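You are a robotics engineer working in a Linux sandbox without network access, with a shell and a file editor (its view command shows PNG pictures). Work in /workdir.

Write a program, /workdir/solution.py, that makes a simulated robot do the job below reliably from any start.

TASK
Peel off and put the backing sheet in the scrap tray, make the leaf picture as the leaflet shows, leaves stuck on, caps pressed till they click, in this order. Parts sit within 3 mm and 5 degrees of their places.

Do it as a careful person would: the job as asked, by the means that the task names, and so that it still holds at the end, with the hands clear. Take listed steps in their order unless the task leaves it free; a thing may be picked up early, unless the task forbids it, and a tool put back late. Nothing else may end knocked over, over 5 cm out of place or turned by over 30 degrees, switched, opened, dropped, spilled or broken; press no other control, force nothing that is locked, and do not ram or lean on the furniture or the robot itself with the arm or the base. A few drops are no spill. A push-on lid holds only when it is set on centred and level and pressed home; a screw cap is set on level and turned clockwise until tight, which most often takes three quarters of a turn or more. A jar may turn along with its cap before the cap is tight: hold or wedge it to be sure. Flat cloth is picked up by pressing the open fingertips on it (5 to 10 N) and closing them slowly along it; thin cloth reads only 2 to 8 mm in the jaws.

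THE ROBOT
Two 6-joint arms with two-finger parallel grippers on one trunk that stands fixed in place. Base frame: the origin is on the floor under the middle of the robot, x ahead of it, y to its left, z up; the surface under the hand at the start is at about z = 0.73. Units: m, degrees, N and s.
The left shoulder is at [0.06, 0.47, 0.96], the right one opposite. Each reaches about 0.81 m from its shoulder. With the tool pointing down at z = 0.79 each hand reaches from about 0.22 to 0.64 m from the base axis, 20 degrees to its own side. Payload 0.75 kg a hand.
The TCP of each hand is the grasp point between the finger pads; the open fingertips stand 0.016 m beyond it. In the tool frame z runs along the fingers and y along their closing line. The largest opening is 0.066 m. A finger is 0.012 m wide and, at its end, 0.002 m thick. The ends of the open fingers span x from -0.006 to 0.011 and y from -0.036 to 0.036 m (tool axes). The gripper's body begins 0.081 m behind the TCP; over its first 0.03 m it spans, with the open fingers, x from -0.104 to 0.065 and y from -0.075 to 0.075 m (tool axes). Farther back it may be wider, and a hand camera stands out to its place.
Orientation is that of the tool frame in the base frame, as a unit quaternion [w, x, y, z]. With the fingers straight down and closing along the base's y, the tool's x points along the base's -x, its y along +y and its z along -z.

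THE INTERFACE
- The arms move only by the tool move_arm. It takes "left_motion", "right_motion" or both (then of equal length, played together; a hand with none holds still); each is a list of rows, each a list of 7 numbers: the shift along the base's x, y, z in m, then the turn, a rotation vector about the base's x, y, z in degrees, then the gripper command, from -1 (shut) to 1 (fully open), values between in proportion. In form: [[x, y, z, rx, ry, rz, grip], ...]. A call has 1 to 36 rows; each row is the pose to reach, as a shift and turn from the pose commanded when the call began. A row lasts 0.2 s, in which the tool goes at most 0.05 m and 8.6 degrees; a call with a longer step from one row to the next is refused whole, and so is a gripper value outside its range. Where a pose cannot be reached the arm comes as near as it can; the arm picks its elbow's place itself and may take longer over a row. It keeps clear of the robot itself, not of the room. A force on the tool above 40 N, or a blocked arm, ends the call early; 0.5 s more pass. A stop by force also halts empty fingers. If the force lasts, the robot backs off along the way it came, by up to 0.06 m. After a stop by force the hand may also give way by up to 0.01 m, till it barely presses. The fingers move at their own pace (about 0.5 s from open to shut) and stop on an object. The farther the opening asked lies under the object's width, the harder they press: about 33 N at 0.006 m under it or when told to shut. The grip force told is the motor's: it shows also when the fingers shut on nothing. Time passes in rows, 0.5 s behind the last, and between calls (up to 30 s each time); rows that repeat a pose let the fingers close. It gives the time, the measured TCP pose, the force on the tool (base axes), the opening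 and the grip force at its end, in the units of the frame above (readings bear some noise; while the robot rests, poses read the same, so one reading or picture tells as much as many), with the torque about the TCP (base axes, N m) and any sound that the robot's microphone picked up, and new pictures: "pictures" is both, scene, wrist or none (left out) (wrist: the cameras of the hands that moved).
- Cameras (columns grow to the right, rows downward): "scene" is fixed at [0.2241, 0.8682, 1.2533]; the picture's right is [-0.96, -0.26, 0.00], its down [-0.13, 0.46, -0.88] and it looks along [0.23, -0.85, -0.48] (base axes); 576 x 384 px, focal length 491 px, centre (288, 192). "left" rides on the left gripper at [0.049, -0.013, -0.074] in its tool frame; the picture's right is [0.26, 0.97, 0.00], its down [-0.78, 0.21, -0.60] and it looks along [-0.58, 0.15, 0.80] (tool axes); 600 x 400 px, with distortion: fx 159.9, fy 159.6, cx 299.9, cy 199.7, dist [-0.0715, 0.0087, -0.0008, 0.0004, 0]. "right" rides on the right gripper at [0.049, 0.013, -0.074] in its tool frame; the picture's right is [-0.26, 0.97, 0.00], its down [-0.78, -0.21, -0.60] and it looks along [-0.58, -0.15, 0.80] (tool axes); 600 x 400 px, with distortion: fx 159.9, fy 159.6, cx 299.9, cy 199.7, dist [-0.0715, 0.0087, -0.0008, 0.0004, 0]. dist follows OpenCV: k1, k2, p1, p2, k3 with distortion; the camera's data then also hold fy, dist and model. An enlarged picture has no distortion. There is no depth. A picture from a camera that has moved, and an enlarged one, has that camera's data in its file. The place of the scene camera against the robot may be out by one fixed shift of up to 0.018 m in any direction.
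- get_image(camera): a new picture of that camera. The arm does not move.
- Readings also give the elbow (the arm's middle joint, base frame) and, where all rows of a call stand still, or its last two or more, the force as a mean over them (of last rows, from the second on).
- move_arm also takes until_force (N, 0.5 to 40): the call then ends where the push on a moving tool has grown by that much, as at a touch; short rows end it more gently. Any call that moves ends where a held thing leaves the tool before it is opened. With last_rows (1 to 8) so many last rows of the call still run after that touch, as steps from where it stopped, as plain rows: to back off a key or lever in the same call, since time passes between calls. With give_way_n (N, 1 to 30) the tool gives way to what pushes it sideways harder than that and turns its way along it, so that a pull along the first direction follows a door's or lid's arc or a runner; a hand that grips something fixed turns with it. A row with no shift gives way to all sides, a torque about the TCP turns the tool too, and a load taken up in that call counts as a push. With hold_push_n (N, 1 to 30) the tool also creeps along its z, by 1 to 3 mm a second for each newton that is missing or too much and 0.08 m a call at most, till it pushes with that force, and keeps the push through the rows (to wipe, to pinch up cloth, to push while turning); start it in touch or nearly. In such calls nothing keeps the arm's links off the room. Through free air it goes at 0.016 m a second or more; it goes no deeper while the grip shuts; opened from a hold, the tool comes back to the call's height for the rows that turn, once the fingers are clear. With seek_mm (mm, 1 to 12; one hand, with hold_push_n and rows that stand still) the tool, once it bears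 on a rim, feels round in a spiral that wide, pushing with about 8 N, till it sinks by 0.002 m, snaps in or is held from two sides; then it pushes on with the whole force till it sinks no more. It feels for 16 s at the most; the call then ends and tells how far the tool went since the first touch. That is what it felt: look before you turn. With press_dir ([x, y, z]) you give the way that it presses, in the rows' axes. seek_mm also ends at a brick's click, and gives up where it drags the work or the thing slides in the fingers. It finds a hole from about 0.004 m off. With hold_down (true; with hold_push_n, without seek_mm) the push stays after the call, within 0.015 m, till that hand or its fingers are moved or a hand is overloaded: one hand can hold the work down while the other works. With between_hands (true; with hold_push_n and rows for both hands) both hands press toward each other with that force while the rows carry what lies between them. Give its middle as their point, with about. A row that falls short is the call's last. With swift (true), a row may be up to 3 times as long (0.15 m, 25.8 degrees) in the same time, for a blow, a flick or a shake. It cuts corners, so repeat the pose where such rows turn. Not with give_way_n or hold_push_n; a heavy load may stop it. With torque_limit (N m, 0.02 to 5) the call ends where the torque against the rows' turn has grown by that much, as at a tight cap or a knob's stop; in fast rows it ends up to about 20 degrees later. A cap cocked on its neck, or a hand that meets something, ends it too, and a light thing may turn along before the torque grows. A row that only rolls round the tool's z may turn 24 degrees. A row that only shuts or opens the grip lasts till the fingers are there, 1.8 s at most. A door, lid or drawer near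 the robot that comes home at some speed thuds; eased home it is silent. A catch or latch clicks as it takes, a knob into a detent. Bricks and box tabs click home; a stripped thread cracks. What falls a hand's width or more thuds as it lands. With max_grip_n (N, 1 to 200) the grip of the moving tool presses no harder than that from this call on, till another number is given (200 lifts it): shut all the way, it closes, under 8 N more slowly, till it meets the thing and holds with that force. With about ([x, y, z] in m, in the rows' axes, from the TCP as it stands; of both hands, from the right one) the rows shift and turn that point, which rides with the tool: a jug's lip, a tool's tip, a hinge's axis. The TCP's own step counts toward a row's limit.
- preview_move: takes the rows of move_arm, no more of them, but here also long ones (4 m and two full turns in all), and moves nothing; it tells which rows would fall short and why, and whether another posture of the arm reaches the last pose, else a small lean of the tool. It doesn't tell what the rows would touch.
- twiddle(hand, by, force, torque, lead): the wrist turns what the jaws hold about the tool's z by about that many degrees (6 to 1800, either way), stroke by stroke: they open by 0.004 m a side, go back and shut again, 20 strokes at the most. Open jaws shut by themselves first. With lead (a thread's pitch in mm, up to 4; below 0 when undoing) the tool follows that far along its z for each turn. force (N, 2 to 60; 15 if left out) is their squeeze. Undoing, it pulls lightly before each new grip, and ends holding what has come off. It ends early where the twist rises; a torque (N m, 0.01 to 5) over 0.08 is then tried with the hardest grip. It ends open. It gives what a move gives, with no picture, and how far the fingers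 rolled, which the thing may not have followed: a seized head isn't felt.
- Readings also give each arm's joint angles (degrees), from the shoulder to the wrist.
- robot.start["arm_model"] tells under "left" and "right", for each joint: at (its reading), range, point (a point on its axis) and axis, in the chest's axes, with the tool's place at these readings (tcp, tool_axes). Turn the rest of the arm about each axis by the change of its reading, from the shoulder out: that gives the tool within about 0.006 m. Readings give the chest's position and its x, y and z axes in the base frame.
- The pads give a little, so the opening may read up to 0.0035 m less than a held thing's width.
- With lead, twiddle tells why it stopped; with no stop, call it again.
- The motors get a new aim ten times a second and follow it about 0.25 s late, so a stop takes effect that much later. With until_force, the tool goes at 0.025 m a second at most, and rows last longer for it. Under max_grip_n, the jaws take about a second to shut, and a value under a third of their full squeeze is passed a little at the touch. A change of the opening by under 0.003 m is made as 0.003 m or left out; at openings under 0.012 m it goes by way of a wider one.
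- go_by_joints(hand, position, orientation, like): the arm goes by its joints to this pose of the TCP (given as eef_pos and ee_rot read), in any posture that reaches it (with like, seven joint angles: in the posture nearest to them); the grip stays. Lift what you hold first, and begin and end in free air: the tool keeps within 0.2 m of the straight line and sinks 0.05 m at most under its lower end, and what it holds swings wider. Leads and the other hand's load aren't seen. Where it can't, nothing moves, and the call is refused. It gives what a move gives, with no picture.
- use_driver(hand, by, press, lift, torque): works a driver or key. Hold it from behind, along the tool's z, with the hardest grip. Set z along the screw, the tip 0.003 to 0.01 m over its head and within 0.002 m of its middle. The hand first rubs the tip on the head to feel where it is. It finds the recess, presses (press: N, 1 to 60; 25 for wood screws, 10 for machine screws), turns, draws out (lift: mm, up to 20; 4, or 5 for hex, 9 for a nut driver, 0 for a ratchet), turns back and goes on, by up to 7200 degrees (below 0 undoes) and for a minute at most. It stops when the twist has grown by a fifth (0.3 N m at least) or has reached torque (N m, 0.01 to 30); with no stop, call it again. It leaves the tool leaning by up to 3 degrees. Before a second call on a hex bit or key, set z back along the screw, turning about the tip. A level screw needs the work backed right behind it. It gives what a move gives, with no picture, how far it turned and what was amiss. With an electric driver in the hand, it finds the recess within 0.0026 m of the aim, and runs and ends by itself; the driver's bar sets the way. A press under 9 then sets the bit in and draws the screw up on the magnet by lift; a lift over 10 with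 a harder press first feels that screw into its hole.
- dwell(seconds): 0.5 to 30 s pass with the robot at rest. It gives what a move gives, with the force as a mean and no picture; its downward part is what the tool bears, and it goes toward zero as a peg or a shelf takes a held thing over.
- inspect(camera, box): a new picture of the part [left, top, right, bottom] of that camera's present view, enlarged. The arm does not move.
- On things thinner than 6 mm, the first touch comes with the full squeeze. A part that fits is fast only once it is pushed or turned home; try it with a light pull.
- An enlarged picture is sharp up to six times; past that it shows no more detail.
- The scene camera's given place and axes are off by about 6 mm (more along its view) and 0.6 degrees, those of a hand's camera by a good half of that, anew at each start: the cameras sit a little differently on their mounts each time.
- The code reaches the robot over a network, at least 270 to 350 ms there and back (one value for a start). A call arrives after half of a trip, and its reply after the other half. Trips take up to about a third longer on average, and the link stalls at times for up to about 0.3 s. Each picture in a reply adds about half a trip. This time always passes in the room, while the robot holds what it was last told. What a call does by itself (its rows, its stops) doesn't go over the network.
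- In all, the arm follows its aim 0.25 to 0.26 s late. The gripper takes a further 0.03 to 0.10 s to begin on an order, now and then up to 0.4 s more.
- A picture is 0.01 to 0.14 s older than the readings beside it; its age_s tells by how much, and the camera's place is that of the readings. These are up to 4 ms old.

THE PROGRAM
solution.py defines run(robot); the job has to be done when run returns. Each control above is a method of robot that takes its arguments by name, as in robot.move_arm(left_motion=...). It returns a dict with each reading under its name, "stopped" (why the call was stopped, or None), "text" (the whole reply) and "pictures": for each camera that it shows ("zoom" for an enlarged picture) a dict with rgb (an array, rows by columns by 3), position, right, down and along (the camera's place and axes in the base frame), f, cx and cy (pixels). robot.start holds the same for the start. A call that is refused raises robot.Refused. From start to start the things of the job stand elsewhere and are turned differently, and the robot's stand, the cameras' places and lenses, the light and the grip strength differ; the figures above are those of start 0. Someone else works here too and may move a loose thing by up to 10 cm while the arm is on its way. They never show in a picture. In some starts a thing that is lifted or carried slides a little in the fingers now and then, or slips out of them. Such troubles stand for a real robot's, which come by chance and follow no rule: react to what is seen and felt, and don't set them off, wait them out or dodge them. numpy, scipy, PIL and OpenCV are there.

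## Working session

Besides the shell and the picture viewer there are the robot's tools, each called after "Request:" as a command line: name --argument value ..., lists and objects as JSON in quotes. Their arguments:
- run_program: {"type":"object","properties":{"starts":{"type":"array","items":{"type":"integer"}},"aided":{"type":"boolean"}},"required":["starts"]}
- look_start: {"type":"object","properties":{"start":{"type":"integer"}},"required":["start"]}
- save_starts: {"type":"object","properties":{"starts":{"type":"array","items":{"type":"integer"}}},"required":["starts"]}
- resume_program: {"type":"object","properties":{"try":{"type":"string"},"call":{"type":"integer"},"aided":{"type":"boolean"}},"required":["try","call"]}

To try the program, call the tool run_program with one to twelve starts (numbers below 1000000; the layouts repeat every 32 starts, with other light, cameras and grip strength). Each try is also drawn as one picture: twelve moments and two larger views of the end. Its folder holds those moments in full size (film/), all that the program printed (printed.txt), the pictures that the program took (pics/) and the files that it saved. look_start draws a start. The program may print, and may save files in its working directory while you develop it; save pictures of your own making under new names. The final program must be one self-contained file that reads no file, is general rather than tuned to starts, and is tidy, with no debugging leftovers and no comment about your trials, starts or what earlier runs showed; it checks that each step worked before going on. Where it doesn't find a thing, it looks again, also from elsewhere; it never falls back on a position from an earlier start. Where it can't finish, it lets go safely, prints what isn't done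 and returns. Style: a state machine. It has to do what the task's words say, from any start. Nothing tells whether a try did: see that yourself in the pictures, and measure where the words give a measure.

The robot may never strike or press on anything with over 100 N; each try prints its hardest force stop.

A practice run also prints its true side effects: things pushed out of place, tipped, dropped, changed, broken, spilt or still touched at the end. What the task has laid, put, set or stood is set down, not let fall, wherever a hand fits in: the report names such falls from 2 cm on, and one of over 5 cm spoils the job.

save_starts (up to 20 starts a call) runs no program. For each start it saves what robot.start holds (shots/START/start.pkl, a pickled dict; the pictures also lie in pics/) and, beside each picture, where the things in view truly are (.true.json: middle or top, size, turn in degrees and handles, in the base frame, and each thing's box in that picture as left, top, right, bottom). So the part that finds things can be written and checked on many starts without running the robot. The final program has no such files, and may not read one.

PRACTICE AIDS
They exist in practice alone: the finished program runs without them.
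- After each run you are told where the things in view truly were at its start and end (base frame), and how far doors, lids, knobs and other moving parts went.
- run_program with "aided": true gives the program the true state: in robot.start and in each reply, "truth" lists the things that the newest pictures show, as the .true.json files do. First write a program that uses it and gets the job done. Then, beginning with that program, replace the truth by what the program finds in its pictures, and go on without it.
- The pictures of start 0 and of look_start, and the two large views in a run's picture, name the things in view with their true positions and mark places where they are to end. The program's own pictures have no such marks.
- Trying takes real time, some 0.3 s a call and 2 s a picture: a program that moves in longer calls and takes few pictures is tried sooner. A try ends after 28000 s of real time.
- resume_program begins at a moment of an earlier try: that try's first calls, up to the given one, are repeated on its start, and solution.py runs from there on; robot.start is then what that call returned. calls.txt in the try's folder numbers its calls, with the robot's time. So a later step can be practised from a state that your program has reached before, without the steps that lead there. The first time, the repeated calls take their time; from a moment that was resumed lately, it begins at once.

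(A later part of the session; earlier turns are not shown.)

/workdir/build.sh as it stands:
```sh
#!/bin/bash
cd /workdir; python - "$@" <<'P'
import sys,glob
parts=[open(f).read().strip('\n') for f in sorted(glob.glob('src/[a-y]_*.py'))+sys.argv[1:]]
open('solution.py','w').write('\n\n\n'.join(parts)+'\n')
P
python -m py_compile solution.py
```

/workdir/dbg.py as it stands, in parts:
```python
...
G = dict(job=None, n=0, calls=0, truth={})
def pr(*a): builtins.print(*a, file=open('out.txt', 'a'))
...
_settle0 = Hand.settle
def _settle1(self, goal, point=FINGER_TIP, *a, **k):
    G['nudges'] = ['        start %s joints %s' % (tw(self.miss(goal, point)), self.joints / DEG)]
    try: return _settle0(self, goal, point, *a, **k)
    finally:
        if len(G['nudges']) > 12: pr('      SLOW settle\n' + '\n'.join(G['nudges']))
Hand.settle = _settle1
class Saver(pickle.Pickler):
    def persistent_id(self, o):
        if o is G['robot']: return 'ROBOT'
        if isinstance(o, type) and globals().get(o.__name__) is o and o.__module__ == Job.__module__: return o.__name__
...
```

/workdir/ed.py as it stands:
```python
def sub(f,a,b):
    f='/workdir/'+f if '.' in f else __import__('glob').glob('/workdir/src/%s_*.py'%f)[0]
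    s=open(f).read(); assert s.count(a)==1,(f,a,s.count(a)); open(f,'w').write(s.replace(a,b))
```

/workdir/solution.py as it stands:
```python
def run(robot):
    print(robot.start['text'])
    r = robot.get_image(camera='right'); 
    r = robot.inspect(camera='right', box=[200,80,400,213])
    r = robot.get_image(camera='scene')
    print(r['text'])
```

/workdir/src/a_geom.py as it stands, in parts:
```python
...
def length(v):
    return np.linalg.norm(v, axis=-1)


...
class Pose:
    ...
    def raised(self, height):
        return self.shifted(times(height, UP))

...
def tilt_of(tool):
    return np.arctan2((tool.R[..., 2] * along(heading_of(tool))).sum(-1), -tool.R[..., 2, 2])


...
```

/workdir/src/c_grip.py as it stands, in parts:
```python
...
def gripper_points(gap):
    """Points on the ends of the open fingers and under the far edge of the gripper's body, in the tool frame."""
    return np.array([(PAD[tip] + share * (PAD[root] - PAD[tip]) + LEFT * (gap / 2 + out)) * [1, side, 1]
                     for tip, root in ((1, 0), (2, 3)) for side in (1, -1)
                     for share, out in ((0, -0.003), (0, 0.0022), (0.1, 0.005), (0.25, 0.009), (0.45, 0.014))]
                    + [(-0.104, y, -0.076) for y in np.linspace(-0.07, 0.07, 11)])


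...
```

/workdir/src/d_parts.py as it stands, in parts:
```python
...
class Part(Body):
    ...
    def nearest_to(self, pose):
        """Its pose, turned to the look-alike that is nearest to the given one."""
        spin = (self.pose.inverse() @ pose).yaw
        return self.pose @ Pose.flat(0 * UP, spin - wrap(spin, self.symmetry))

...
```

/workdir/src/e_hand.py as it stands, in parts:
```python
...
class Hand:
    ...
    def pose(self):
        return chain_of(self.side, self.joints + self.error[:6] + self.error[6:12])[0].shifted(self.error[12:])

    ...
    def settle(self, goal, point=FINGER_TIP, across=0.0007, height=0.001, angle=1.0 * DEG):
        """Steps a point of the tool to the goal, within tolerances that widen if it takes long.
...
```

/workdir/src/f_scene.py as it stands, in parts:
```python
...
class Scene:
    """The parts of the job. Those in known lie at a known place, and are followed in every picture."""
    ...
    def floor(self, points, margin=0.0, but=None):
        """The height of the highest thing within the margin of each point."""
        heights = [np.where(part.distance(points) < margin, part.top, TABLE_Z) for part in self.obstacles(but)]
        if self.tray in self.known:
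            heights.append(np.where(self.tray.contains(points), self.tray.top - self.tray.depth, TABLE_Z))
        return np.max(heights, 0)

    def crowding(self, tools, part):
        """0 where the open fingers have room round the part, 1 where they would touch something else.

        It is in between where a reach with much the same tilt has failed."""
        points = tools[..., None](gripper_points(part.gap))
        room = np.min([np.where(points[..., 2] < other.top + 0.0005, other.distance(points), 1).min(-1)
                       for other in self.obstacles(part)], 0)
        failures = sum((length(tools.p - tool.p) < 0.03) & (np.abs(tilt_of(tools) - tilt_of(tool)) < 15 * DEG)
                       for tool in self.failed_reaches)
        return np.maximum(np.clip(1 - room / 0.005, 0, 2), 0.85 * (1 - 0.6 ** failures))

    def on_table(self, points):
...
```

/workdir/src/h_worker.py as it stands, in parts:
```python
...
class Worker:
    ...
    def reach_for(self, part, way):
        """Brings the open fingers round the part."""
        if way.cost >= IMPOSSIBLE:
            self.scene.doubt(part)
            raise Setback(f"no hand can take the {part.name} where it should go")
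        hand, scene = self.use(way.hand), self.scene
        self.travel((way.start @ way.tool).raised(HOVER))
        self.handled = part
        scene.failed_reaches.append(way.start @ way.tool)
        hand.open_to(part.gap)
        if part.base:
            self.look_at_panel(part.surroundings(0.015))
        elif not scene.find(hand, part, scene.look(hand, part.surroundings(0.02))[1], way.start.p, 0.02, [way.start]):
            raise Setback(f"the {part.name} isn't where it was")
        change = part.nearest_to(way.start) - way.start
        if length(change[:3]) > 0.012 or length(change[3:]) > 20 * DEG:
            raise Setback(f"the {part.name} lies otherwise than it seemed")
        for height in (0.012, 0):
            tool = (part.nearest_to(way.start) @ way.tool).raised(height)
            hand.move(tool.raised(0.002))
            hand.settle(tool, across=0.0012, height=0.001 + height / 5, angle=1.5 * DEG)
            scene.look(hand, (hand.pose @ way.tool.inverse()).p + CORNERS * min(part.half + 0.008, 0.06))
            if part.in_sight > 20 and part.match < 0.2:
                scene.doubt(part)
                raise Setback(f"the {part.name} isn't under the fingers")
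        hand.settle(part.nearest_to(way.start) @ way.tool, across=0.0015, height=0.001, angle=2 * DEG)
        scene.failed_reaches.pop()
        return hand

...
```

```bash
cd /workdir; sed -n 1,110p src/d_parts.py; grep -n "class Board" -A32 src/d_parts.py; cat ed.py
```

```text
# ---------------------------------------------------------------- the parts

TABLE_Z = 0.730
BOARD_Z = 0.739
MAT_Z = 0.740
TILTS = np.arange(-30, 43, 6) * DEG
CORNERS = np.array([(-1, 1, 0), (-1, -1, 0), (1, 1, 0), (1, -1, 0)], float)
PIN_AT = 0.083
WINDOW_HALF = 0.035
WINDOW_AT = 0.041

NARROW_LEAF = MM * np.array([
    (-21.4, -17.8), (-22.4, -14.5), (-23.7, -9.6), (-22.2, -7), (-21, -1.8), (-21.7, 0), (-25.8, 1.6), (-17.8, 5.4),
    (-18, 6.8), (-20, 7.1), (-27.8, 5.6), (-28, 6.6), (-25.2, 8.2), (-19.7, 9.4), (-14.8, 9), (-15, 17.6),
    (-8.2, 19.2), (-0.4, 24), (4.8, 25), (5.6, 21.9), (6.4, 21.4), (12.6, 21.6), (19.2, 23), (18.2, 20),
    (23.8, 15.6), (28, 13.6), (23.5, 10.3), (22, 6.4), (14.8, 4.2), (14.1, 3.2), (19.7, -0.4), (22.2, -2.6),
    (22.3, -5.7), (24, -9.2), (23.8, -13.4), (12.2, -15), (4.9, -12), (4.3, -13.1), (3.4, -21.4), (1.9, -25),
    (-6.2, -22.4), (-8.8, -23.2), (-13.1, -14), (-17, -16.2), (-20, -18.2)])
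BROAD_LEAF = MM * np.array([
    (10.2, -27.7), (2.4, -27), (-0.6, -27.8), (-2.9, -23.1), (-7.4, -19), (-8.2, -20), (-9.7, -26), (-13.2, -13.8),
    (-20.9, -15.2), (-24.4, -14.8), (-26, -13), (-19.6, -12.8), (-15, -11.2), (-19.4, -10.4), (-25, -8.5),
    (-24.8, -7.3), (-22, -6), (-21.6, -4), (-26.4, 3.2), (-25.8, 6.7), (-26.1, 12.5), (-23.7, 11.4), (-18.8, 10.6),
    (-15.8, 20.5), (-13.6, 20.1), (-5.4, 27.9), (-3.5, 23.8), (-0.8, 20.7), (-1.2, 12.3), (3.1, 16), (7.6, 19.5),
    (10.5, 17.8), (16.6, 18.5), (17.6, 14.3), (16.9, 11.6), (17.3, 7.7), (11, 0.8), (11.2, -0.6), (14.7, -0.3),
    (19.6, -1.2), (23, -4.8), (25.8, -5.4), (26.4, -6.8), (21.2, -12.6), (18.9, -14), (18.9, -15.4), (20.7, -17.8),
    (10.4, -18.4), (8.1, -19.5), (8.2, -21.6)])

# The leaflet's picture, in its order: colour, hue, outline, window of the frame, turn.
DESIGN = (("red", 5 * DEG, NARROW_LEAF, (1, 1), 25 * DEG),
          ("green", 95 * DEG, BROAD_LEAF, (1, -1), -25 * DEG),
          ("orange", 32 * DEG, BROAD_LEAF[::-1] * [1, -1], (-1, 1), 40 * DEG),
          ("purple", 285 * DEG, NARROW_LEAF[::-1] * [1, -1], (-1, -1), -35 * DEG))


def polygon_edges(corners, step):
    """Edges along a clockwise polygon at z = 0."""
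    corners = np.c_[corners, np.zeros(len(corners))]
    runs = np.roll(corners, -1, 0) - corners
    counts = (length(runs) / step).astype(int)
    return Edges.joined(Edges(start + times((np.arange(count) + 0.5) / count, run), unit(run), np.cross(UP, unit(run)))
                        for start, run, count in zip(corners, runs, counts) if count)


def square_edges(half, corner, centre=0 * UP, sense=1):
    """The sides of a square, short of its corners; a hole has the sense -1."""
    run = np.linspace(corner - half, half - corner, int((half - corner) / 0.002) + 1)
    return Edges.joined(Edges(centre + half * side + times(run, np.cross(UP, side)), np.cross(UP, side), sense * side)
                        for side in (AHEAD, LEFT, -AHEAD, -LEFT))


def ring_edges(radius, z, count):
    outward = along(np.arange(count) * 2 * np.pi / count)
    return Edges(radius * outward + UP * z, np.cross(UP, outward), outward)


def turned_outline(profile, eye, step):
    """The outline of a convex turned body, whose profile holds radii and heights, as seen from the eye."""
    points = np.vstack([ring_edges(radius, z, 48).points for radius, z in profile])
    sight = unit(-eye)
    across = unit(np.cross(sight, [0.8, 0.6, 0.0]))
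    flat = (points - eye) @ np.c_[across, np.cross(sight, across)] / ((points - eye) @ sight)[:, None]
    hull = points[cv2.convexHull(flat.astype(np.float32), returnPoints=False)[:, 0]]
    runs = np.roll(hull, -1, 0) - hull
    spans = length(np.cross(runs, sight))
    marks, ends = np.arange(step / 2, spans.sum(), step), np.cumsum(spans)
    piece = np.searchsorted(ends, marks)
    points = hull[piece] + times(1 - (ends[piece] - marks) / spans[piece], runs[piece])
    return Edges(points, unit(runs[piece]), unit(np.cross(runs[piece], sight)))


def crossing(points, eye, z):
    """Where the lines of sight through the points cross the level z."""
    drop = points[:, 2:] - eye[2]
    return (eye + (points - eye) * (z - eye[2]) / np.where(np.abs(drop) < 1e-6, -1e-6, drop))[:, :2]


def tilt_cost(tilts):
    return 0.25 * np.abs(tilts) / TILTS[-1]


class Part(Body):
    """A flat thing. Its origin is the middle of its top; wall is how much of its sides shows.

    It is taken at one of its holds, tool poses in its own frame, with the fingers open by gap; slack is
    how far it may shift in them, droop how far it may sink in them unseen, and play how far it may shift
    on its base."""

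    name, thick, wall, droop, symmetry, least_match = "", 0.0, 0.0, 0.0, np.pi / 2, 0.42
    holds, hold_costs, gap, slack, play = None, None, OPENING, spread_of(0.001, 2 * DEG), spread_of()

    def clearance(self, xy):
        """Distance of points, in its own frame, from its outline; below zero inside."""
        return np.abs(xy).max(-1) - self.half

    def distance(self, points):
        """How far the points lie beside it."""
        return self.clearance(((points - self.pose.p) @ self.pose.R)[..., :2])

    @property
    def top(self):
        return self.pose.p[2]

    def silhouette(self, eye):
        edges = self.outline
        facing = ((eye - edges.points) * edges.outward).sum(1) > 0
        points = edges.points - times(self.wall * facing, UP)
        clear = [self.clearance(crossing(points + 0.0007 * edges.outward, eye, -depth)) > 0
                 for depth in (0, self.wall / 2, self.wall)]
        return Edges(points, edges.tangents, edges.outward)[np.all(clear, 0)]

163:class Board(Part):
164-    """The work board; it lies at a fixed place round its mat."""
165-
166-    place = Pose((-0.06, 0, BOARD_Z - MAT_Z))
167-
168-    def clearance(self, xy):
169-        return (np.abs(xy) - [0.175, 0.36]).max(-1)
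170-
171-
172-class Stands(Part):
173-    """The board's row of four low stands for the leaves."""
174-
175-    place = Pose((-0.17, 0, 0.747 - MAT_Z))
176-
177-    def clearance(self, xy):
178-        return np.hypot(xy[..., 0], np.abs(np.abs(xy[..., 1]) - 0.09) - 0.045) - 0.011
179-
180-
181-class Mat(Part):
182-    name, half = "mat", 0.105
183-    contrast = np.array([[0.9, 0.1, 0.0, 0.0]])
184-
185-    def __init__(self):
186-        super().__init__(outline=square_edges(self.half, 0.003))
187-
188-
189-class Panel(Part):
190-    name, half, thick = "panel", 0.092, 0.006
191-    place, contrast = Pose(UP * thick), np.array([[0.4, 0.0, -1.0, 0.0]])
192-
193-    def __init__(self):
194-        super().__init__(outline=square_edges(self.half, 0.003))
195-
def sub(f,a,b):
    f='/workdir/'+f if '.' in f else __import__('glob').glob('/workdir/src/%s_*.py'%f)[0]
    s=open(f).read(); assert s.count(a)==1,(f,a,s.count(a)); open(f,'w').write(s.replace(a,b))
```

```bash
cd /workdir; python - <<'P'
from ed import sub
sub('d','''    It is taken at one of its holds, tool poses in its own frame, with the fingers open by gap; slack is
    how far it may shift in them, droop how far it may sink in them unseen, and play how far it may shift
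    on its base."""

    name, thick, wall, droop, symmetry, least_match = "", 0.0, 0.0, 0.0, np.pi / 2, 0.42
''','''    It is taken at one of its holds, tool poses in its own frame, or up to leeway higher, with the fingers
    open by gap; slack is how far it may shift in them, droop how far it may sink in them unseen, and play
    how far it may shift on its base."""

    name, thick, wall, droop, leeway, symmetry, least_match = "", 0.0, 0.0, 0.0, 0.0, np.pi / 2, 0.42
''')
sub('d','''    def distance(self, points):
        return length((points - self.pose.p)[..., :2]) - self.half - 0.002 * np.sin(self.pose.lean)
''','''    @property
    def leeway(self):
        return 0.004 * (self.pose.lean < 15 * DEG)

    def distance(self, points):
        return length((points - self.pose.p)[..., :2]) - self.half - 0.002 * np.sin(self.pose.lean)
''')
sub('f','''        failures = sum((length(tools.p - tool.p) < 0.03) & (np.abs(tilt_of(tools) - tilt_of(tool)) < 15 * DEG)
                       for tool in self.failed_reaches)
        return np.maximum(np.clip(1 - room / 0.005, 0, 2), 0.85 * (1 - 0.6 ** failures))
''','''        return np.maximum(np.clip(1 - room / 0.005, 0, 2), 0.85 * (1 - 0.6 ** self.failures(tools)))

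    def failures(self, tools):
        """How many reaches to much the same place, with much the same tilt, have failed."""
        return sum((length(tools.p - tool.p) < 0.03) & (np.abs(tilt_of(tools) - tilt_of(tool)) < 15 * DEG)
                   for tool in self.failed_reaches)

    def clash(self, tool, part):
        """How far the open fingers would have to rise to be well clear of what lies beside the part."""
        points = tool(gripper_points(part.gap))
        return max(np.max(self.floor(points, 0.0025, part) - points[:, 2]), 0)
''')
sub('h','''        """Brings the open fingers round the part."""
''','''        """Brings the open fingers round the part; they stay higher where they may bear on something beside it."""
''')
sub('h','''        self.handled = part
        scene.failed_reaches.append(way.start @ way.tool)
''','''        self.handled, failures = part, scene.failures(way.start @ way.tool)
        scene.failed_reaches.append(way.start @ way.tool)
''')
sub('h','''        for height in (0.012, 0):
            tool = (part.nearest_to(way.start) @ way.tool).raised(height)
''','''        lift = min(scene.clash(part.nearest_to(way.start) @ way.tool, part) + 0.0015 * failures, part.leeway)
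        for height in (0.012, 0):
            tool = (part.nearest_to(way.start) @ way.tool).raised(lift + height)
''')
sub('h','''        hand.settle(part.nearest_to(way.start) @ way.tool, across=0.0015, height=0.001, angle=2 * DEG)
''','''        hand.settle((part.nearest_to(way.start) @ way.tool).raised(lift), across=0.0015, height=0.001, angle=2 * DEG)
''')
sub('dbg.py','''    try: return _settle0(self, goal, point, *a, **k)
    finally:
''','''    try: return _settle0(self, goal, point, *a, **k)
    except Setback:
        pr('      FAILED settle in', traceback.extract_stack()[-2].name, a, k, '\\n' + '\\n'.join(G['nudges'])); G['nudges'] = []; raise
    finally:
''')
open('dbg3.py','w').write('''
_clash0 = Scene.clash
def _clash1(self, tool, part):
    c = _clash0(self, tool, part)
    if part.name == 'cap': pr('    CLASH %.1f' % (c * 1e3), 'leeway', part.leeway)
    return 0.004 if globals().get('SHALLOW') else c
Scene.clash = _clash1
''')
open('dbg4.py','w').write('SHALLOW = True\n')
P
./build.sh dbg.py dbg3.py dbg4.py; awk 'length>120' src/*.py
```

```text
(no output)
```

Request:
run_program --starts '[253,256,258,259,239,245,247,252]' --aided false

```text
start 253: the program ran to its end; ended at 1193 s after 861 calls; force stops 0; side effects: none; picture: runs/065_start253/film.png
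truly, at the start (base frame, m): backing sheet middle [0.46, -0.028, 0.761], turned -90.0 degrees; scrap tray top [0.46, -0.273, 0.743], turned -90.0 degrees; inked leaf middle [0.29, 0.017, 0.75], turned -102.0 degrees; inked leaf middle [0.29, 0.107, 0.75], turned -75.0 degrees; inked leaf middle [0.29, -0.163, 0.75], turned -82.0 degrees; inked leaf middle [0.29, -0.073, 0.75], turned -110.0 degrees; window frame middle [0.46, 0.222, 0.743], turned -88.0 degrees; corner cap middle [0.216, 0.108, 0.739], turned 63.0 degrees; corner cap middle [0.258, 0.312, 0.745], turned -150.0 degrees; corner cap middle [0.217, -0.178, 0.736], turned -45.0 degrees; corner cap middle [0.317, -0.305, 0.745], turned 83.0 degrees; picture work board middle [0.4, -0.028, 0.738], turned -90.0 degrees; scrap tray middle [0.46, -0.273, 0.749], turned -90.0 degrees; foil panel middle [0.46, -0.028, 0.751], turned -90.0 degrees
truly, at the end (base frame, m): backing sheet middle [0.459, -0.274, 0.758], turned -91.0 degrees; scrap tray top [0.46, -0.273, 0.743], turned -90.0 degrees; inked leaf middle [0.5, 0.013, 0.749], turned -65.0 degrees; inked leaf middle [0.5, -0.069, 0.749], turned -115.0 degrees; inked leaf middle [0.418, 0.013, 0.749], turned -50.0 degrees; inked leaf middle [0.419, -0.069, 0.749], turned -125.0 degrees; window frame middle [0.46, -0.028, 0.75], turned -90.0 degrees; corner cap middle [0.542, 0.055, 0.76], turned 35.0 degrees; corner cap middle [0.376, 0.055, 0.76], turned -149.0 degrees; corner cap middle [0.542, -0.111, 0.76], turned -43.0 degrees; corner cap middle [0.376, -0.111, 0.76], turned 114.0 degrees; leaf pane middle [0.396, 0.458, 0.739], turned 0.0 degrees; leaf pane middle [0.394, 0.542, 0.739], turned -94.0 degrees; leaf pane middle [0.502, 0.446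, 0.739], turned 144.0 degrees; leaf pane middle [0.495, 0.524, 0.739], turned 38.0 degrees; scrap tray middle [0.46, -0.273, 0.749], turned -90.0 degrees
Setback: the red leaf lies off its place
Setback: the green leaf lies off its place
Setback: the orange leaf lies off its place
Setback: the right arm was stopped: stopped in row 6 (right hand): the held thing left the tool; the commanded pose is now the measured one
The leaf picture is finished.

start 256: the program ran to its end; ended at 1077 s after 796 calls; force stops 0; side effects: none; picture: runs/065_start256/film.png
truly, at the start (base frame, m): backing sheet middle [0.56, 0.072, 0.761], turned -90.0 degrees; scrap tray top [0.56, -0.173, 0.743], turned -90.0 degrees; inked leaf middle [0.39, 0.117, 0.75], turned -102.0 degrees; inked leaf middle [0.39, 0.207, 0.75], turned -75.0 degrees; inked leaf middle [0.39, -0.063, 0.75], turned -82.0 degrees; inked leaf middle [0.39, 0.027, 0.75], turned -110.0 degrees; window frame middle [0.56, 0.322, 0.743], turned -88.0 degrees; corner cap middle [0.423, 0.286, 0.745], turned -113.0 degrees; corner cap middle [0.312, 0.375, 0.736], turned 9.0 degrees; corner cap middle [0.39, -0.188, 0.745], turned -23.0 degrees; corner cap middle [0.334, -0.277, 0.745], turned 160.0 degrees; picture work board middle [0.5, 0.072, 0.738], turned -90.0 degrees; foil panel middle [0.56, 0.072, 0.751], turned -90.0 degrees; scrap tray middle [0.56, -0.173, 0.749], turned -90.0 degrees
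truly, at the end (base frame, m): backing sheet middle [0.56, -0.175, 0.758], turned -90.0 degrees; scrap tray top [0.56, -0.173, 0.743], turned -90.0 degrees; inked leaf middle [0.6, 0.112, 0.749], turned -65.0 degrees; inked leaf middle [0.6, 0.031, 0.749], turned -115.0 degrees; inked leaf middle [0.518, 0.112, 0.749], turned -51.0 degrees; inked leaf middle [0.518, 0.031, 0.749], turned -125.0 degrees; window frame middle [0.56, 0.072, 0.75], turned -90.0 degrees; corner cap middle [0.642, 0.154, 0.76], turned -176.0 degrees; corner cap middle [0.476, 0.154, 0.76], turned -12.0 degrees; corner cap middle [0.476, -0.012, 0.76], turned 44.0 degrees; corner cap middle [0.642, -0.012, 0.76], turned -151.0 degrees; leaf pane middle [0.496, 0.558, 0.739], turned 0.0 degrees; leaf pane middle [0.493, 0.642, 0.739], turned -94.0 degrees; leaf pane middle [0.601, 0.547, 0.739], turned 144.0 degrees; scrap tray middle [0.56, -0.173, 0.749], turned -90.0 degrees
Setback: the left hand doesn't get where it should
The leaf picture is finished.

start 258: the program ran to its end; ended at 1028 s after 800 calls; force stops 0; side effects: none; picture: runs/065_start258/film.png
truly, at the start (base frame, m): backing sheet middle [0.56, 0.072, 0.761], turned -90.0 degrees; scrap tray top [0.56, -0.173, 0.743], turned -90.0 degrees; inked leaf middle [0.39, 0.117, 0.75], turned -102.0 degrees; inked leaf middle [0.39, 0.207, 0.75], turned -75.0 degrees; inked leaf middle [0.39, -0.063, 0.75], turned -82.0 degrees; inked leaf middle [0.39, 0.027, 0.75], turned -110.0 degrees; window frame middle [0.56, 0.322, 0.743], turned -88.0 degrees; corner cap middle [0.363, 0.292, 0.745], turned -104.0 degrees; corner cap middle [0.373, 0.41, 0.745], turned 92.0 degrees; corner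 cap middle [0.377, -0.257, 0.745], turned 76.0 degrees; picture work board middle [0.5, 0.072, 0.738], turned -90.0 degrees; scrap tray middle [0.56, -0.173, 0.749], turned -90.0 degrees; foil panel middle [0.56, 0.072, 0.751], turned -90.0 degrees; leaf pane middle [0.496, 0.558, 0.739], turned 0.0 degrees; leaf pane middle [0.602, 0.546, 0.739], turned 144.0 degrees
truly, at the end (base frame, m): backing sheet middle [0.559, -0.176, 0.758], turned -90.0 degrees; scrap tray top [0.56, -0.173, 0.743], turned -90.0 degrees; inked leaf middle [0.601, 0.114, 0.749], turned -65.0 degrees; inked leaf middle [0.601, 0.032, 0.749], turned -115.0 degrees; inked leaf middle [0.519, 0.113, 0.749], turned -50.0 degrees; inked leaf middle [0.519, 0.031, 0.749], turned -125.0 degrees; window frame middle [0.56, 0.073, 0.75], turned -90.0 degrees; corner cap middle [0.643, 0.156, 0.76], turned -166.0 degrees; corner cap middle [0.478, -0.011, 0.76], turned 166.0 degrees; corner cap middle [0.644, -0.01, 0.76], turned -131.0 degrees; leaf pane middle [0.496, 0.558, 0.739], turned 0.0 degrees; leaf pane middle [0.602, 0.546, 0.739], turned 144.0 degrees
Setback: the left hand doesn't get where it should
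The leaf picture is finished.

start 259: the program ran to its end; ended at 933 s after 710 calls; force stops 0; side effects: none; picture: runs/065_start259/film.png
truly, at the start (base frame, m): backing sheet middle [0.56, 0.122, 0.761], turned -90.0 degrees; scrap tray top [0.56, -0.123, 0.743], turned -90.0 degrees; inked leaf middle [0.39, 0.167, 0.75], turned -102.0 degrees; inked leaf middle [0.39, 0.257, 0.75], turned -75.0 degrees; inked leaf middle [0.39, -0.013, 0.75], turned -82.0 degrees; inked leaf middle [0.39, 0.077, 0.75], turned -110.0 degrees; window frame middle [0.56, 0.372, 0.743], turned -88.0 degrees; corner cap middle [0.369, 0.362, 0.745], turned -157.0 degrees; corner cap middle [0.316, 0.242, 0.736], turned 105.0 degrees; corner cap middle [0.36, -0.163, 0.745], turned 176.0 degrees; corner cap middle [0.391, -0.088, 0.745], turned 12.0 degrees; picture work board middle [0.5, 0.122, 0.738], turned -90.0 degrees; foil panel middle [0.56, 0.122, 0.751], turned -90.0 degrees; leaf pane middle [0.496, 0.608, 0.739], turned 0.0 degrees; leaf pane middle [0.601, 0.597, 0.739], turned 144.0 degrees; scrap tray middle [0.56, -0.123, 0.749], turned -90.0 degrees
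truly, at the end (base frame, m): backing sheet middle [0.559, -0.124, 0.758], turned -90.0 degrees; scrap tray top [0.56, -0.123, 0.743], turned -90.0 degrees; inked leaf middle [0.6, 0.163, 0.749], turned -65.0 degrees; inked leaf middle [0.6, 0.081, 0.749], turned -115.0 degrees; inked leaf middle [0.518, 0.163, 0.749], turned -50.0 degrees; inked leaf middle [0.518, 0.081, 0.749], turned -125.0 degrees; window frame middle [0.56, 0.121, 0.75], turned -90.0 degrees; corner cap middle [0.476, 0.205, 0.76], turned -170.0 degrees; corner cap middle [0.642, 0.205, 0.76], turned 83.0 degrees; corner cap middle [0.477, 0.039, 0.76], turned -90.0 degrees; corner cap middle [0.643, 0.039, 0.76], turned 38.0 degrees; leaf pane middle [0.496, 0.608, 0.739], turned 0.0 degrees; leaf pane middle [0.493, 0.692, 0.739], turned -94.0 degrees; leaf pane middle [0.601, 0.597, 0.739], turned 144.0 degrees
The leaf picture is finished.

start 239: the program ran to its end; ended at 1301 s after 972 calls; force stops 0; side effects: none; picture: runs/065_start239/film.png
truly, at the start (base frame, m): backing sheet middle [0.61, 0.122, 0.761], turned -90.0 degrees; scrap tray top [0.61, -0.123, 0.743], turned -90.0 degrees; inked leaf middle [0.44, 0.167, 0.75], turned -102.0 degrees; inked leaf middle [0.44, 0.257, 0.75], turned -75.0 degrees; inked leaf middle [0.44, -0.013, 0.75], turned -82.0 degrees; inked leaf middle [0.44, 0.077, 0.75], turned -110.0 degrees; window frame middle [0.61, 0.372, 0.743], turned -88.0 degrees; corner cap middle [0.363, 0.181, 0.736], turned -44.0 degrees; corner cap middle [0.366, 0.145, 0.736], turned -150.0 degrees; corner cap middle [0.377, -0.023, 0.745], turned 126.0 degrees; corner cap middle [0.456, -0.182, 0.745], turned 11.0 degrees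; picture work board middle [0.55, 0.122, 0.738], turned -90.0 degrees; foil panel middle [0.61, 0.122, 0.751], turned -90.0 degrees
truly, at the end (base frame, m): backing sheet middle [0.61, -0.127, 0.758], turned -90.0 degrees; scrap tray top [0.61, -0.123, 0.743], turned -90.0 degrees; inked leaf middle [0.65, 0.164, 0.749], turned -65.0 degrees; inked leaf middle [0.651, 0.083, 0.749], turned -115.0 degrees; inked leaf middle [0.567, 0.163, 0.749], turned -50.0 degrees; inked leaf middle [0.569, 0.082, 0.749], turned -125.0 degrees; window frame middle [0.609, 0.123, 0.75], turned -89.0 degrees; corner cap middle [0.528, 0.039, 0.76], turned -87.0 degrees; corner cap middle [0.526, 0.205, 0.76], turned 177.0 degrees; corner cap middle [0.694, 0.041, 0.76], turned 133.0 degrees; corner cap middle [0.692, 0.207, 0.76], turned 41.0 degrees; leaf pane middle [0.546, 0.609, 0.739], turned 0.0 degrees; leaf pane middle [0.543, 0.692, 0.739], turned -94.0 degrees; leaf pane middle [0.651, 0.597, 0.739], turned 144.0 degrees; leaf pane middle [0.644, 0.675, 0.739], turned 38.0 degrees
Setback: the left hand doesn't get where it should
The leaf picture is finished.

start 245: the program ran to its end; ended at 1228 s after 914 calls; force stops 0; side effects: none; picture: runs/065_start245/film.png
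truly, at the start (base frame, m): backing sheet middle [0.56, 0.022, 0.761], turned -90.0 degrees; scrap tray top [0.56, -0.223, 0.743], turned -90.0 degrees; inked leaf middle [0.39, 0.067, 0.75], turned -102.0 degrees; inked leaf middle [0.39, 0.157, 0.75], turned -75.0 degrees; inked leaf middle [0.39, -0.113, 0.75], turned -82.0 degrees; inked leaf middle [0.39, -0.023, 0.75], turned -110.0 degrees; window frame middle [0.56, 0.272, 0.743], turned -88.0 degrees; corner cap middle [0.406, 0.348, 0.745], turned 160.0 degrees; corner cap middle [0.332, 0.202, 0.745], turned -78.0 degrees; corner cap middle [0.343, -0.211, 0.745], turned 159.0 degrees; corner cap middle [0.436, -0.246, 0.745], turned -94.0 degrees; picture work board middle [0.5, 0.022, 0.738], turned -90.0 degrees; foil panel middle [0.56, 0.022, 0.751], turned -90.0 degrees
truly, at the end (base frame, m): backing sheet middle [0.56, -0.228, 0.758], turned -91.0 degrees; scrap tray top [0.56, -0.223, 0.743], turned -90.0 degrees; inked leaf middle [0.6, 0.061, 0.749], turned -65.0 degrees; inked leaf middle [0.599, -0.019, 0.749], turned -115.0 degrees; inked leaf middle [0.518, 0.062, 0.749], turned -50.0 degrees; inked leaf middle [0.518, -0.019, 0.749], turned -125.0 degrees; window frame middle [0.559, 0.021, 0.75], turned -90.0 degrees; corner cap middle [0.476, 0.104, 0.76], turned 137.0 degrees; corner cap middle [0.642, 0.104, 0.76], turned -148.0 degrees; corner cap middle [0.642, -0.062, 0.76], turned -133.0 degrees; corner cap middle [0.476, -0.062, 0.76], turned -66.0 degrees; leaf pane middle [0.496, 0.508, 0.739], turned 0.0 degrees; leaf pane middle [0.494, 0.592, 0.739], turned -94.0 degrees; leaf pane middle [0.602, 0.496, 0.739], turned 144.0 degrees; scrap tray middle [0.56, -0.223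, 0.749], turned -90.0 degrees; leaf pane middle [0.595, 0.574, 0.739], turned 38.0 degrees
Setback: the green leaf lies off its place
Setback: the left arm was stopped: stopped in row 1 (left hand): the held thing left the tool; the commanded pose is now the measured one
The leaf picture is finished.

start 247: the program ran to its end; ended at 1418 s after 1026 calls; force stops 0; side effects: none; picture: runs/065_start247/film.png
truly, at the start (base frame, m): backing sheet middle [0.51, 0.022, 0.761], turned -90.0 degrees; scrap tray top [0.491, -0.224, 0.743], turned -180.0 degrees; inked leaf middle [0.34, 0.067, 0.75], turned -102.0 degrees; inked leaf middle [0.34, 0.157, 0.75], turned -75.0 degrees; inked leaf middle [0.34, -0.113, 0.75], turned -82.0 degrees; inked leaf middle [0.34, -0.023, 0.75], turned -110.0 degrees; window frame middle [0.51, 0.272, 0.743], turned -88.0 degrees; corner cap middle [0.26, -0.018, 0.737], turned 85.0 degrees; corner cap middle [0.306, 0.393, 0.736], turned -175.0 degrees; corner cap middle [0.334, -0.347, 0.736], turned 83.0 degrees; corner cap middle [0.363, -0.286, 0.745], turned -91.0 degrees; picture work board middle [0.45, 0.022, 0.738], turned -90.0 degrees; foil panel middle [0.51, 0.022, 0.751], turned -90.0 degrees; scrap tray middle [0.491, -0.224, 0.749], turned -180.0 degrees; leaf pane middle [0.446, 0.508, 0.739], turned 0.0 degrees; leaf pane middle [0.551, 0.497, 0.739], turned 144.0 degrees
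truly, at the end (base frame, m): backing sheet middle [0.488, -0.226, 0.758], turned -89.0 degrees; scrap tray top [0.491, -0.224, 0.743], turned -180.0 degrees; inked leaf middle [0.549, 0.063, 0.749], turned -65.0 degrees; inked leaf middle [0.549, -0.018, 0.749], turned -115.0 degrees; inked leaf middle [0.468, 0.064, 0.749], turned -50.0 degrees; inked leaf middle [0.466, -0.018, 0.749], turned -125.0 degrees; window frame middle [0.508, 0.023, 0.75], turned -90.0 degrees; corner cap middle [0.425, 0.106, 0.76], turned -28.0 degrees; corner cap middle [0.591, 0.106, 0.76], turned -116.0 degrees; corner cap middle [0.591, -0.06, 0.76], turned 33.0 degrees; corner cap middle [0.425, -0.06, 0.76], turned -71.0 degrees; leaf pane middle [0.446, 0.508, 0.739], turned 0.0 degrees; leaf pane middle [0.443, 0.592, 0.739], turned -94.0 degrees; leaf pane middle [0.551, 0.497, 0.739], turned 144.0 degrees; scrap tray middle [0.491, -0.224, 0.749], turned -180.0 degrees; leaf pane middle [0.545, 0.574, 0.739], turned 38.0 degrees
Setback: the left arm was stopped: stopped in row 5 (left hand): the held thing left the tool; the commanded pose is now the measured one
Setback: the orange leaf lies off its place
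The leaf picture is finished.

start 252: the program ran to its end; ended at 1180 s after 824 calls; force stops 0; side effects: none; picture: runs/065_start252/film.png
truly, at the start (base frame, m): backing sheet middle [0.46, -0.028, 0.761], turned -90.0 degrees; scrap tray top [0.46, -0.273, 0.743], turned -90.0 degrees; inked leaf middle [0.29, 0.017, 0.75], turned -102.0 degrees; inked leaf middle [0.29, 0.107, 0.75], turned -75.0 degrees; inked leaf middle [0.29, -0.163, 0.75], turned -82.0 degrees; inked leaf middle [0.29, -0.073, 0.75], turned -110.0 degrees; window frame middle [0.46, 0.222, 0.743], turned -88.0 degrees; corner cap middle [0.275, 0.188, 0.745], turned -144.0 degrees; corner cap middle [0.229, 0.309, 0.745], turned -47.0 degrees; corner cap middle [0.248, -0.301, 0.745], turned -91.0 degrees; corner cap middle [0.206, -0.113, 0.736], turned -60.0 degrees; scrap tray middle [0.46, -0.273, 0.749], turned -90.0 degrees; picture work board middle [0.4, -0.028, 0.738], turned -90.0 degrees; foil panel middle [0.46, -0.028, 0.751], turned -90.0 degrees; leaf picture leaflet middle [0.723, -0.005, 0.863], turned -83.0 degrees; leaf pane middle [0.396, 0.458, 0.739], turned 0.0 degrees
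truly, at the end (base frame, m): backing sheet middle [0.458, -0.274, 0.758], turned -91.0 degrees; scrap tray top [0.46, -0.273, 0.743], turned -90.0 degrees; inked leaf middle [0.501, 0.013, 0.749], turned -64.0 degrees; inked leaf middle [0.502, -0.07, 0.749], turned -114.0 degrees; inked leaf middle [0.419, 0.012, 0.749], turned -50.0 degrees; inked leaf middle [0.42, -0.069, 0.749], turned -124.0 degrees; window frame middle [0.46, -0.029, 0.75], turned -90.0 degrees; corner cap middle [0.377, 0.054, 0.76], turned -162.0 degrees; corner cap middle [0.543, 0.055, 0.76], turned 11.0 degrees; corner cap middle [0.378, -0.112, 0.76], turned -84.0 degrees; corner cap middle [0.544, -0.111, 0.76], turned -162.0 degrees; leaf pane middle [0.396, 0.458, 0.739], turned 0.0 degrees; leaf pane middle [0.393, 0.542, 0.739], turned -94.0 degrees; scrap tray middle [0.46, -0.273, 0.749], turned -90.0 degrees; leaf pane middle [0.501, 0.447, 0.739], turned 144.0 degrees
Setback: the left arm was stopped: stopped in row 4 (left hand): the held thing left the tool; the commanded pose is now the measured one
The leaf picture is finished.
```

```bash
cd /workdir; for d in runs/065_*; do echo "== $d"; grep CLASH $d/out.txt | awk '{printf "%s/%s ", $2,$4}'; echo; awk '/REACH_FOR/{r=$0} /^[A-Z_]+ c/{s=$0} /^!! Setback/{if ($0 !~ /off its place/) {print s; print r; print $0}}' $d/out.txt | cut -c1-170; grep -A7 "FAILED settle" $d/out.txt | cut -c1-210; done; echo; grep -h "press " runs/065_*/out.txt | awk '{print $2}' | sort | uniq -c;  grep -h "press " runs/060_*/out.txt | awk '{print $2}' | sort | uniq -c; grep -c "sink" runs/065_*/out.txt runs/060_*/out.txt
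```

```text
== runs/065_start239
0.0/0.004 0.0/0.004 0.0/0.004 0.0/0.004 0.0/0.004 0.0/0.004 
CENTRE_PANEL c845 t1123.0 
  REACH_FOR c849 t1129.0 frame left cost 0.63 tilt 24>24 head 6>6 to [-1.  0. 14.] y-0 l0
!! Setback: the left hand doesn't get where it should
      FAILED settle in drag (0.001, 0.002, 0.012217304763960306) {} 
        start [-1.5 -5.1  0.9 -0.2  0.1 -0.3] joints [-37.3  59.   54.   19.5  48.6 -42.8]
        nudge miss [3.9 8.1 0.6 0.1 0.2 0.9] want [-5.  0.  0.  0. -5. -1.] got [-12.   0.  -1.  -2.  -3.   1.] sag [ -7.   3. -14.  -1.   7.  -3.] F [-4.2, 3.7, 1.3]
        nudge miss [ 4.8  8.3  0.8  0.  -0.   0.9] want [8. 0. 0. 0. 4. 0.] got [-0.  1. -2. -1.  4.  1.] sag [ -5.   3. -13.  -0.   6.  -3.] F [-9.0, 6.6, 1.7]
        nudge miss [ 4.9  8.3  0.8  0.1 -0.1  1. ] want [9. 0. 0. 0. 0. 0.] got [ 1. -0.  0. -3. -0.  3.] sag [ -2.   3. -13.   1.   6.  -4.] F [-4.3, 3.5, 0.8]
        nudge miss [ 4.4  7.2  0.8  0.1 -0.   0.6] want [ 9.  0.  0.  2.  0. -2.] got [ 0.  0. -0.  3.  1. -6.] sag [  1.   3. -13.   0.   6.  -3.] F [0.7, -2.6, 2.1]
        nudge miss [ 4.4  7.3  0.8  0.2 -0.   0.7] want [8. 0. 0. 0. 0. 2.] got [ 0. -1.  1. -1. -2.  2.] sag [  3.   3. -14.   1.   7.  -3.] F [2.8, -4.4, 2.1]
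        nudge miss [ 4.2  7.1  0.8  0.1 -0.   0.6] want [8. 0. 0. 0. 0. 0.] got [-0.  1. -2.  1.  2. -2.] sag [  6.   3. -13.   0.   6.  -2.] F [5.7, -7.9, 1.4]
== runs/065_start245
0.0/0.004 0.0/0.004 0.0/0.004 0.0/0.004 
LAY_LEAF c241 t343.5 
  REACH_FOR c241 t343.5 green leaf left cost 0.77 tilt 42>42 head -56>-56 to [ 1. -5. 12.] y-25 l0
!! Setback: the left arm was stopped: stopped in row 1 (left hand): the held thing left the tool; the commanded pose is now the measured one
      FAILED settle in set_down () {'across': 0.0008, 'height': 0.0016} 
        start [-0.6  1.3 -5.9 -0.1  0.1  0. ] joints [-40.7  57.7  62.  -23.9  20.9  35.6]
        nudge miss [-1.3  0.2 -2.3 -0.1  0.2 -0.4] want [ 0. 14.  0.  0. -4.  0.] got [ 0.  3.  1.  1. -5. -2.] sag [ -3.  -6.  -9.  27.  -6. -27.] F [-2.7, 2.2, 4.4]
        nudge miss [-1.9  0.2 -2.1  0.1  0.3 -0.6] want [ 0. 11.  0. -5.  0.  4.] got [-0.  0.  1. -1. -4. -1.] sag [ -3.  -5. -10.  26.  -4. -25.] F [-0.3, -0.6, 3.0]
        nudge miss [ 0.3  1.2 -1.6  0.1 -0.1  0. ] want [ 0.  0.  0. -2.  7.  3.] got [ -0.   0.  -1. -10.   6.  12.] sag [ -3.  -5.  -9.  29.  -5. -28.] F [-0.4, -0.6, -1.2]
!! Setback: the left arm was stopped: stopped in row 1 (left hand): the held thing left the tool; the commanded pose is now the measured one
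  BACK_OFF c270 t380.5 
LAY_LEAF c272 t383.7 
== runs/065_start247
0.0/0.0 0.0/0.0 0.0/0.0 0.0/0.004 0.0/0.004 0.0/0.004 0.0/0.004 
LAY_LEAF c147 t222.2 
  REACH_FOR c147 t222.2 green leaf left cost 0.56 tilt 36>36 head 31>-9 to [ 0. -5. 12.] y-25 l0
!! Setback: the left arm was stopped: stopped in row 5 (left hand): the held thing left the tool; the commanded pose is now the measured one
== runs/065_start252
0.0/0.0 0.0/0.0 0.0/0.004 0.0/0.004 0.0/0.004 0.0/0.004 
LAY_FRAME c329 t479.7 
  REACH_FOR c329 t479.7 frame left cost 0.58 tilt 24>24 head -91>-92 to [-39. -39.  14.] y-90 l0
!! Setback: the left arm was stopped: stopped in row 4 (left hand): the held thing left the tool; the commanded pose is now the measured one
== runs/065_start253
0.9/0.0 0.0/0.004 0.0/0.004 0.0/0.004 0.0/0.004 0.0/0.004 
LAY_LEAF c370 t526.8 
  REACH_FOR c370 t526.8 purple leaf right cost 0.05 tilt 0>0 head 38>24 to [-81. -81.  12.] y-34 l0
!! Setback: the right arm was stopped: stopped in row 6 (right hand): the held thing left the tool; the commanded pose is now the measured one
== runs/065_start256
0.0/0.004 0.0/0.004 0.0/0.004 0.0/0.004 0.0/0.004 
CENTRE_PANEL c692 t931.7 
  REACH_FOR c696 t937.7 frame left cost 0.52 tilt 24>24 head -2>-3 to [-0.  1. 14.] y-0 l0
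!! Setback: the left hand doesn't get where it should
      FAILED settle in drag (0.001, 0.002, 0.012217304763960306) {} 
        start [-3.9 -5.2 -0.  -0.2  0.3 -0.7] joints [-44.6  57.6  56.3  22.7  49.7 -54.6]
        nudge miss [-3.9 -5.1 -0.1 -0.2  0.3 -0.7] want [-7.  0.  0.  0.  0.  0.] got [-0.  0. -0. -0.  0.  0.] sag [-14.   4. -15.  -5.   8.   2.] F [5.0, -1.5, 3.1]
        nudge miss [-3.9 -5.  -0.1 -0.2  0.3 -0.7] want [-6.  0.  0. -3.  0.  2.] got [-0.  0. -0. -0.  0.  0.] sag [-15.   4. -15.  -5.   7.   3.] F [3.6, 0.8, 4.1]
        nudge miss [-3.7 -3.9 -0.1 -0.1  0.4 -0.5] want [-6.  0.  0. -3.  0.  2.] got [-1.  0. -0.  1. -2. -0.] sag [-17.   4. -14.  -6.   8.   4.] F [8.1, -2.2, 4.1]
        nudge miss [-3.6 -3.8 -0.  -0.1  0.3 -0.5] want [-5.  0.  0. -5.  0.  4.] got [ 0.  0. -1. -2.  1.  1.] sag [-18.   4. -14.  -7.   8.   4.] F [2.1, 4.1, 3.6]
        nudge miss [ 3.3  4.4 -0.2  0.1  0.2  0.4] want [-5.  0.  0. -4.  0.  3.] got [-9. -0. -1. -3.  0.  2.] sag [-16.   4. -14.  -8.   8.   5.] F [-8.7, 11.8, 3.8]
        nudge miss [ 7.2  8.5 -0.1  0.2  0.   0.9] want [6. 0. 0. 0. 0. 0.] got [-4. -0.  0. -2. -1.  1.] sag [-13.   4. -14.  -7.   8.   4.] F [-2.3, 3.3, 3.2]
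== runs/065_start258
0.0/0.004 0.0/0.004 0.0/0.004 0.0/0.004 0.0/0.004 
CENTRE_PANEL c702 t894.6 
  REACH_FOR c706 t900.2 frame left cost 0.51 tilt 24>24 head 0>0 to [-1.  1. 14.] y-0 l0
!! Setback: the left hand doesn't get where it should
      FAILED settle in drag (0.001, 0.002, 0.012217304763960306) {} 
        start [-2.1 -5.6  0.9  0.  -0.1 -0.5] joints [-43.1  57.3  56.7  18.   50.7 -58.3]
        nudge miss [ 1.3  1.7  0.6  0.4 -0.1  0.7] want [-5. -0.  0.  0. -5.  0.] got [-5.  1. -2. -5. -3.  7.] sag [-10.   4. -16. -10.   6.   5.] F [0.7, 1.9, 0.8]
        nudge miss [ 2.1  2.3  0.8  0.4 -0.1  0.6] want [ 0.  0.  0.  7.  0. -8.] got [-1. -0.  1.  1. -0. -3.] sag [-10.   4. -17.  -8.   6.   3.] F [-7.6, 10.1, 1.8]
        nudge miss [ 2.2  2.4  0.8  0.4 -0.1  0.6] want [ 3.  0.  0.  5.  0. -4.] got [-0. -0.  0.  0.  0. -0.] sag [ -9.   4. -17.  -7.   6.   2.] F [-5.3, 5.5, 1.9]
        nudge miss [ 2.1  2.4  0.8  0.4 -0.   0.6] want [ 3.  0.  0.  5.  0. -4.] got [-0. -0.  1.  1. -1. -1.] sag [ -8.   4. -17.  -6.   6.   1.] F [-5.0, 6.6, 1.7]
        nudge miss [ 2.2  2.5  0.6  0.3 -0.1  0.4] want [ 3.  0.  0.  4.  0. -3.] got [-0.  1. -3. -1.  4. -0.] sag [ -8.   4. -16.  -4.   5.   0.] F [-12.6, 14.2, 2.1]
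        nudge miss [ 2.2  2.8  0.5  0.3 -0.1  0.4] want [ 3.  0.  0.  4.  0. -3.] got [-0.  0. -1. -0.  1. -0.] sag [ -7.   4. -16.  -3.   5.  -1.] F [-13.4, 13.4, 2.1]
== runs/065_start259
0.0/0.004 0.0/0.004 0.0/0.004 0.0/0.004 

     32 12
     30 18
      3 26
     48 12
     48 18
      6 26
runs/065_start239/out.txt:9
runs/065_start245/out.txt:8
runs/065_start247/out.txt:9
runs/065_start252/out.txt:7
runs/065_start253/out.txt:8
runs/065_start256/out.txt:7
runs/065_start258/out.txt:6
runs/065_start259/out.txt:8
runs/060_start212/out.txt:8
runs/060_start213/out.txt:14
runs/060_start215/out.txt:7
runs/060_start216/out.txt:8
runs/060_start217/out.txt:6
runs/060_start226/out.txt:8
runs/060_start227/out.txt:10
runs/060_start229/out.txt:9
runs/060_start230/out.txt:8
runs/060_start232/out.txt:10
runs/060_start234/out.txt:8
runs/060_start235/out.txt:10
```

```bash
cd /workdir; python - <<'P'
from ed import sub
sub('f','self.floor(points, 0.0025, part)','self.floor(points, 0.005, part)')
open('dbg4.py','w').write('''RESUME = ('063_start253', 670)
_clash2 = Scene.clash
def _clash3(self, tool, part):
    c = _clash2(self, tool, part)
    return -0.005 if part.name == 'cap' and part.pose.p[2] < 0.74 else c
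Scene.clash = _clash3
''')
P
ls runs/063_start253/*.pkl; ./build.sh dbg.py dbg3.py dbg4.py
```

```text
runs/063_start253/state_0041.pkl
runs/063_start253/state_0103.pkl
runs/063_start253/state_0160.pkl
runs/063_start253/state_0218.pkl
runs/063_start253/state_0275.pkl
runs/063_start253/state_0326.pkl
runs/063_start253/state_0397.pkl
runs/063_start253/state_0431.pkl
runs/063_start253/state_0535.pkl
runs/063_start253/state_0579.pkl
runs/063_start253/state_0670.pkl
runs/063_start253/state_0783.pkl
runs/063_start253/state_0807.pkl
runs/063_start253/state_0831.pkl
runs/063_start253/views.pkl
```

Request:
resume_program --try "063_start253" --call 670 --aided false

```text
start 253: the program ran to its end; ended at 1172 s after 182 calls; force stops 2, the hardest at 40 N; side effects: none; picture: runs/066_start253/film.png
truly, at the start (base frame, m): backing sheet middle [0.46, -0.028, 0.761], turned -90.0 degrees; scrap tray top [0.46, -0.273, 0.743], turned -90.0 degrees; inked leaf middle [0.29, 0.017, 0.75], turned -102.0 degrees; inked leaf middle [0.29, 0.107, 0.75], turned -75.0 degrees; inked leaf middle [0.29, -0.163, 0.75], turned -82.0 degrees; inked leaf middle [0.29, -0.073, 0.75], turned -110.0 degrees; window frame middle [0.46, 0.222, 0.743], turned -88.0 degrees; corner cap middle [0.216, 0.108, 0.739], turned 63.0 degrees; corner cap middle [0.258, 0.312, 0.745], turned -150.0 degrees; corner cap middle [0.217, -0.178, 0.736], turned -45.0 degrees; corner cap middle [0.317, -0.305, 0.745], turned 83.0 degrees; picture work board middle [0.4, -0.028, 0.738], turned -90.0 degrees; scrap tray middle [0.46, -0.273, 0.749], turned -90.0 degrees; foil panel middle [0.46, -0.028, 0.751], turned -90.0 degrees
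truly, at the end (base frame, m): backing sheet middle [0.46, -0.275, 0.758], turned -89.0 degrees; scrap tray top [0.46, -0.273, 0.743], turned -90.0 degrees; inked leaf middle [0.501, 0.014, 0.749], turned -64.0 degrees; inked leaf middle [0.5, -0.069, 0.749], turned -114.0 degrees; inked leaf middle [0.417, 0.012, 0.749], turned -49.0 degrees; inked leaf middle [0.418, -0.069, 0.749], turned -125.0 degrees; window frame middle [0.46, -0.027, 0.75], turned -90.0 degrees; corner cap middle [0.542, 0.056, 0.76], turned 39.0 degrees; corner cap middle [0.376, 0.055, 0.76], turned -149.0 degrees; corner cap middle [0.542, -0.11, 0.76], turned -46.0 degrees; corner cap middle [0.376, -0.111, 0.76], turned 110.0 degrees; leaf pane middle [0.396, 0.458, 0.739], turned 0.0 degrees; leaf pane middle [0.394, 0.542, 0.739], turned -94.0 degrees; leaf pane middle [0.502, 0.446, 0.739], turned 144.0 degrees; leaf pane middle [0.495, 0.524, 0.739], turned 38.0 degrees; scrap tray middle [0.46, -0.273, 0.749], turned -90.0 degrees
Setback: the right arm was stopped: stopped in row 1 (right hand): the force on the tool passed its limit at 40 N (the readings are from after the stop); the commanded pose is now the measured one
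Setback: the right arm was stopped: stopped in row 1 (right hand): the force on the tool passed its limit at 40 N (the readings are from after the stop); the commanded pose is now the measured one
Setback: the right hand doesn't get where it should
Setback: the right hand doesn't get where it should
The leaf picture is finished.
```

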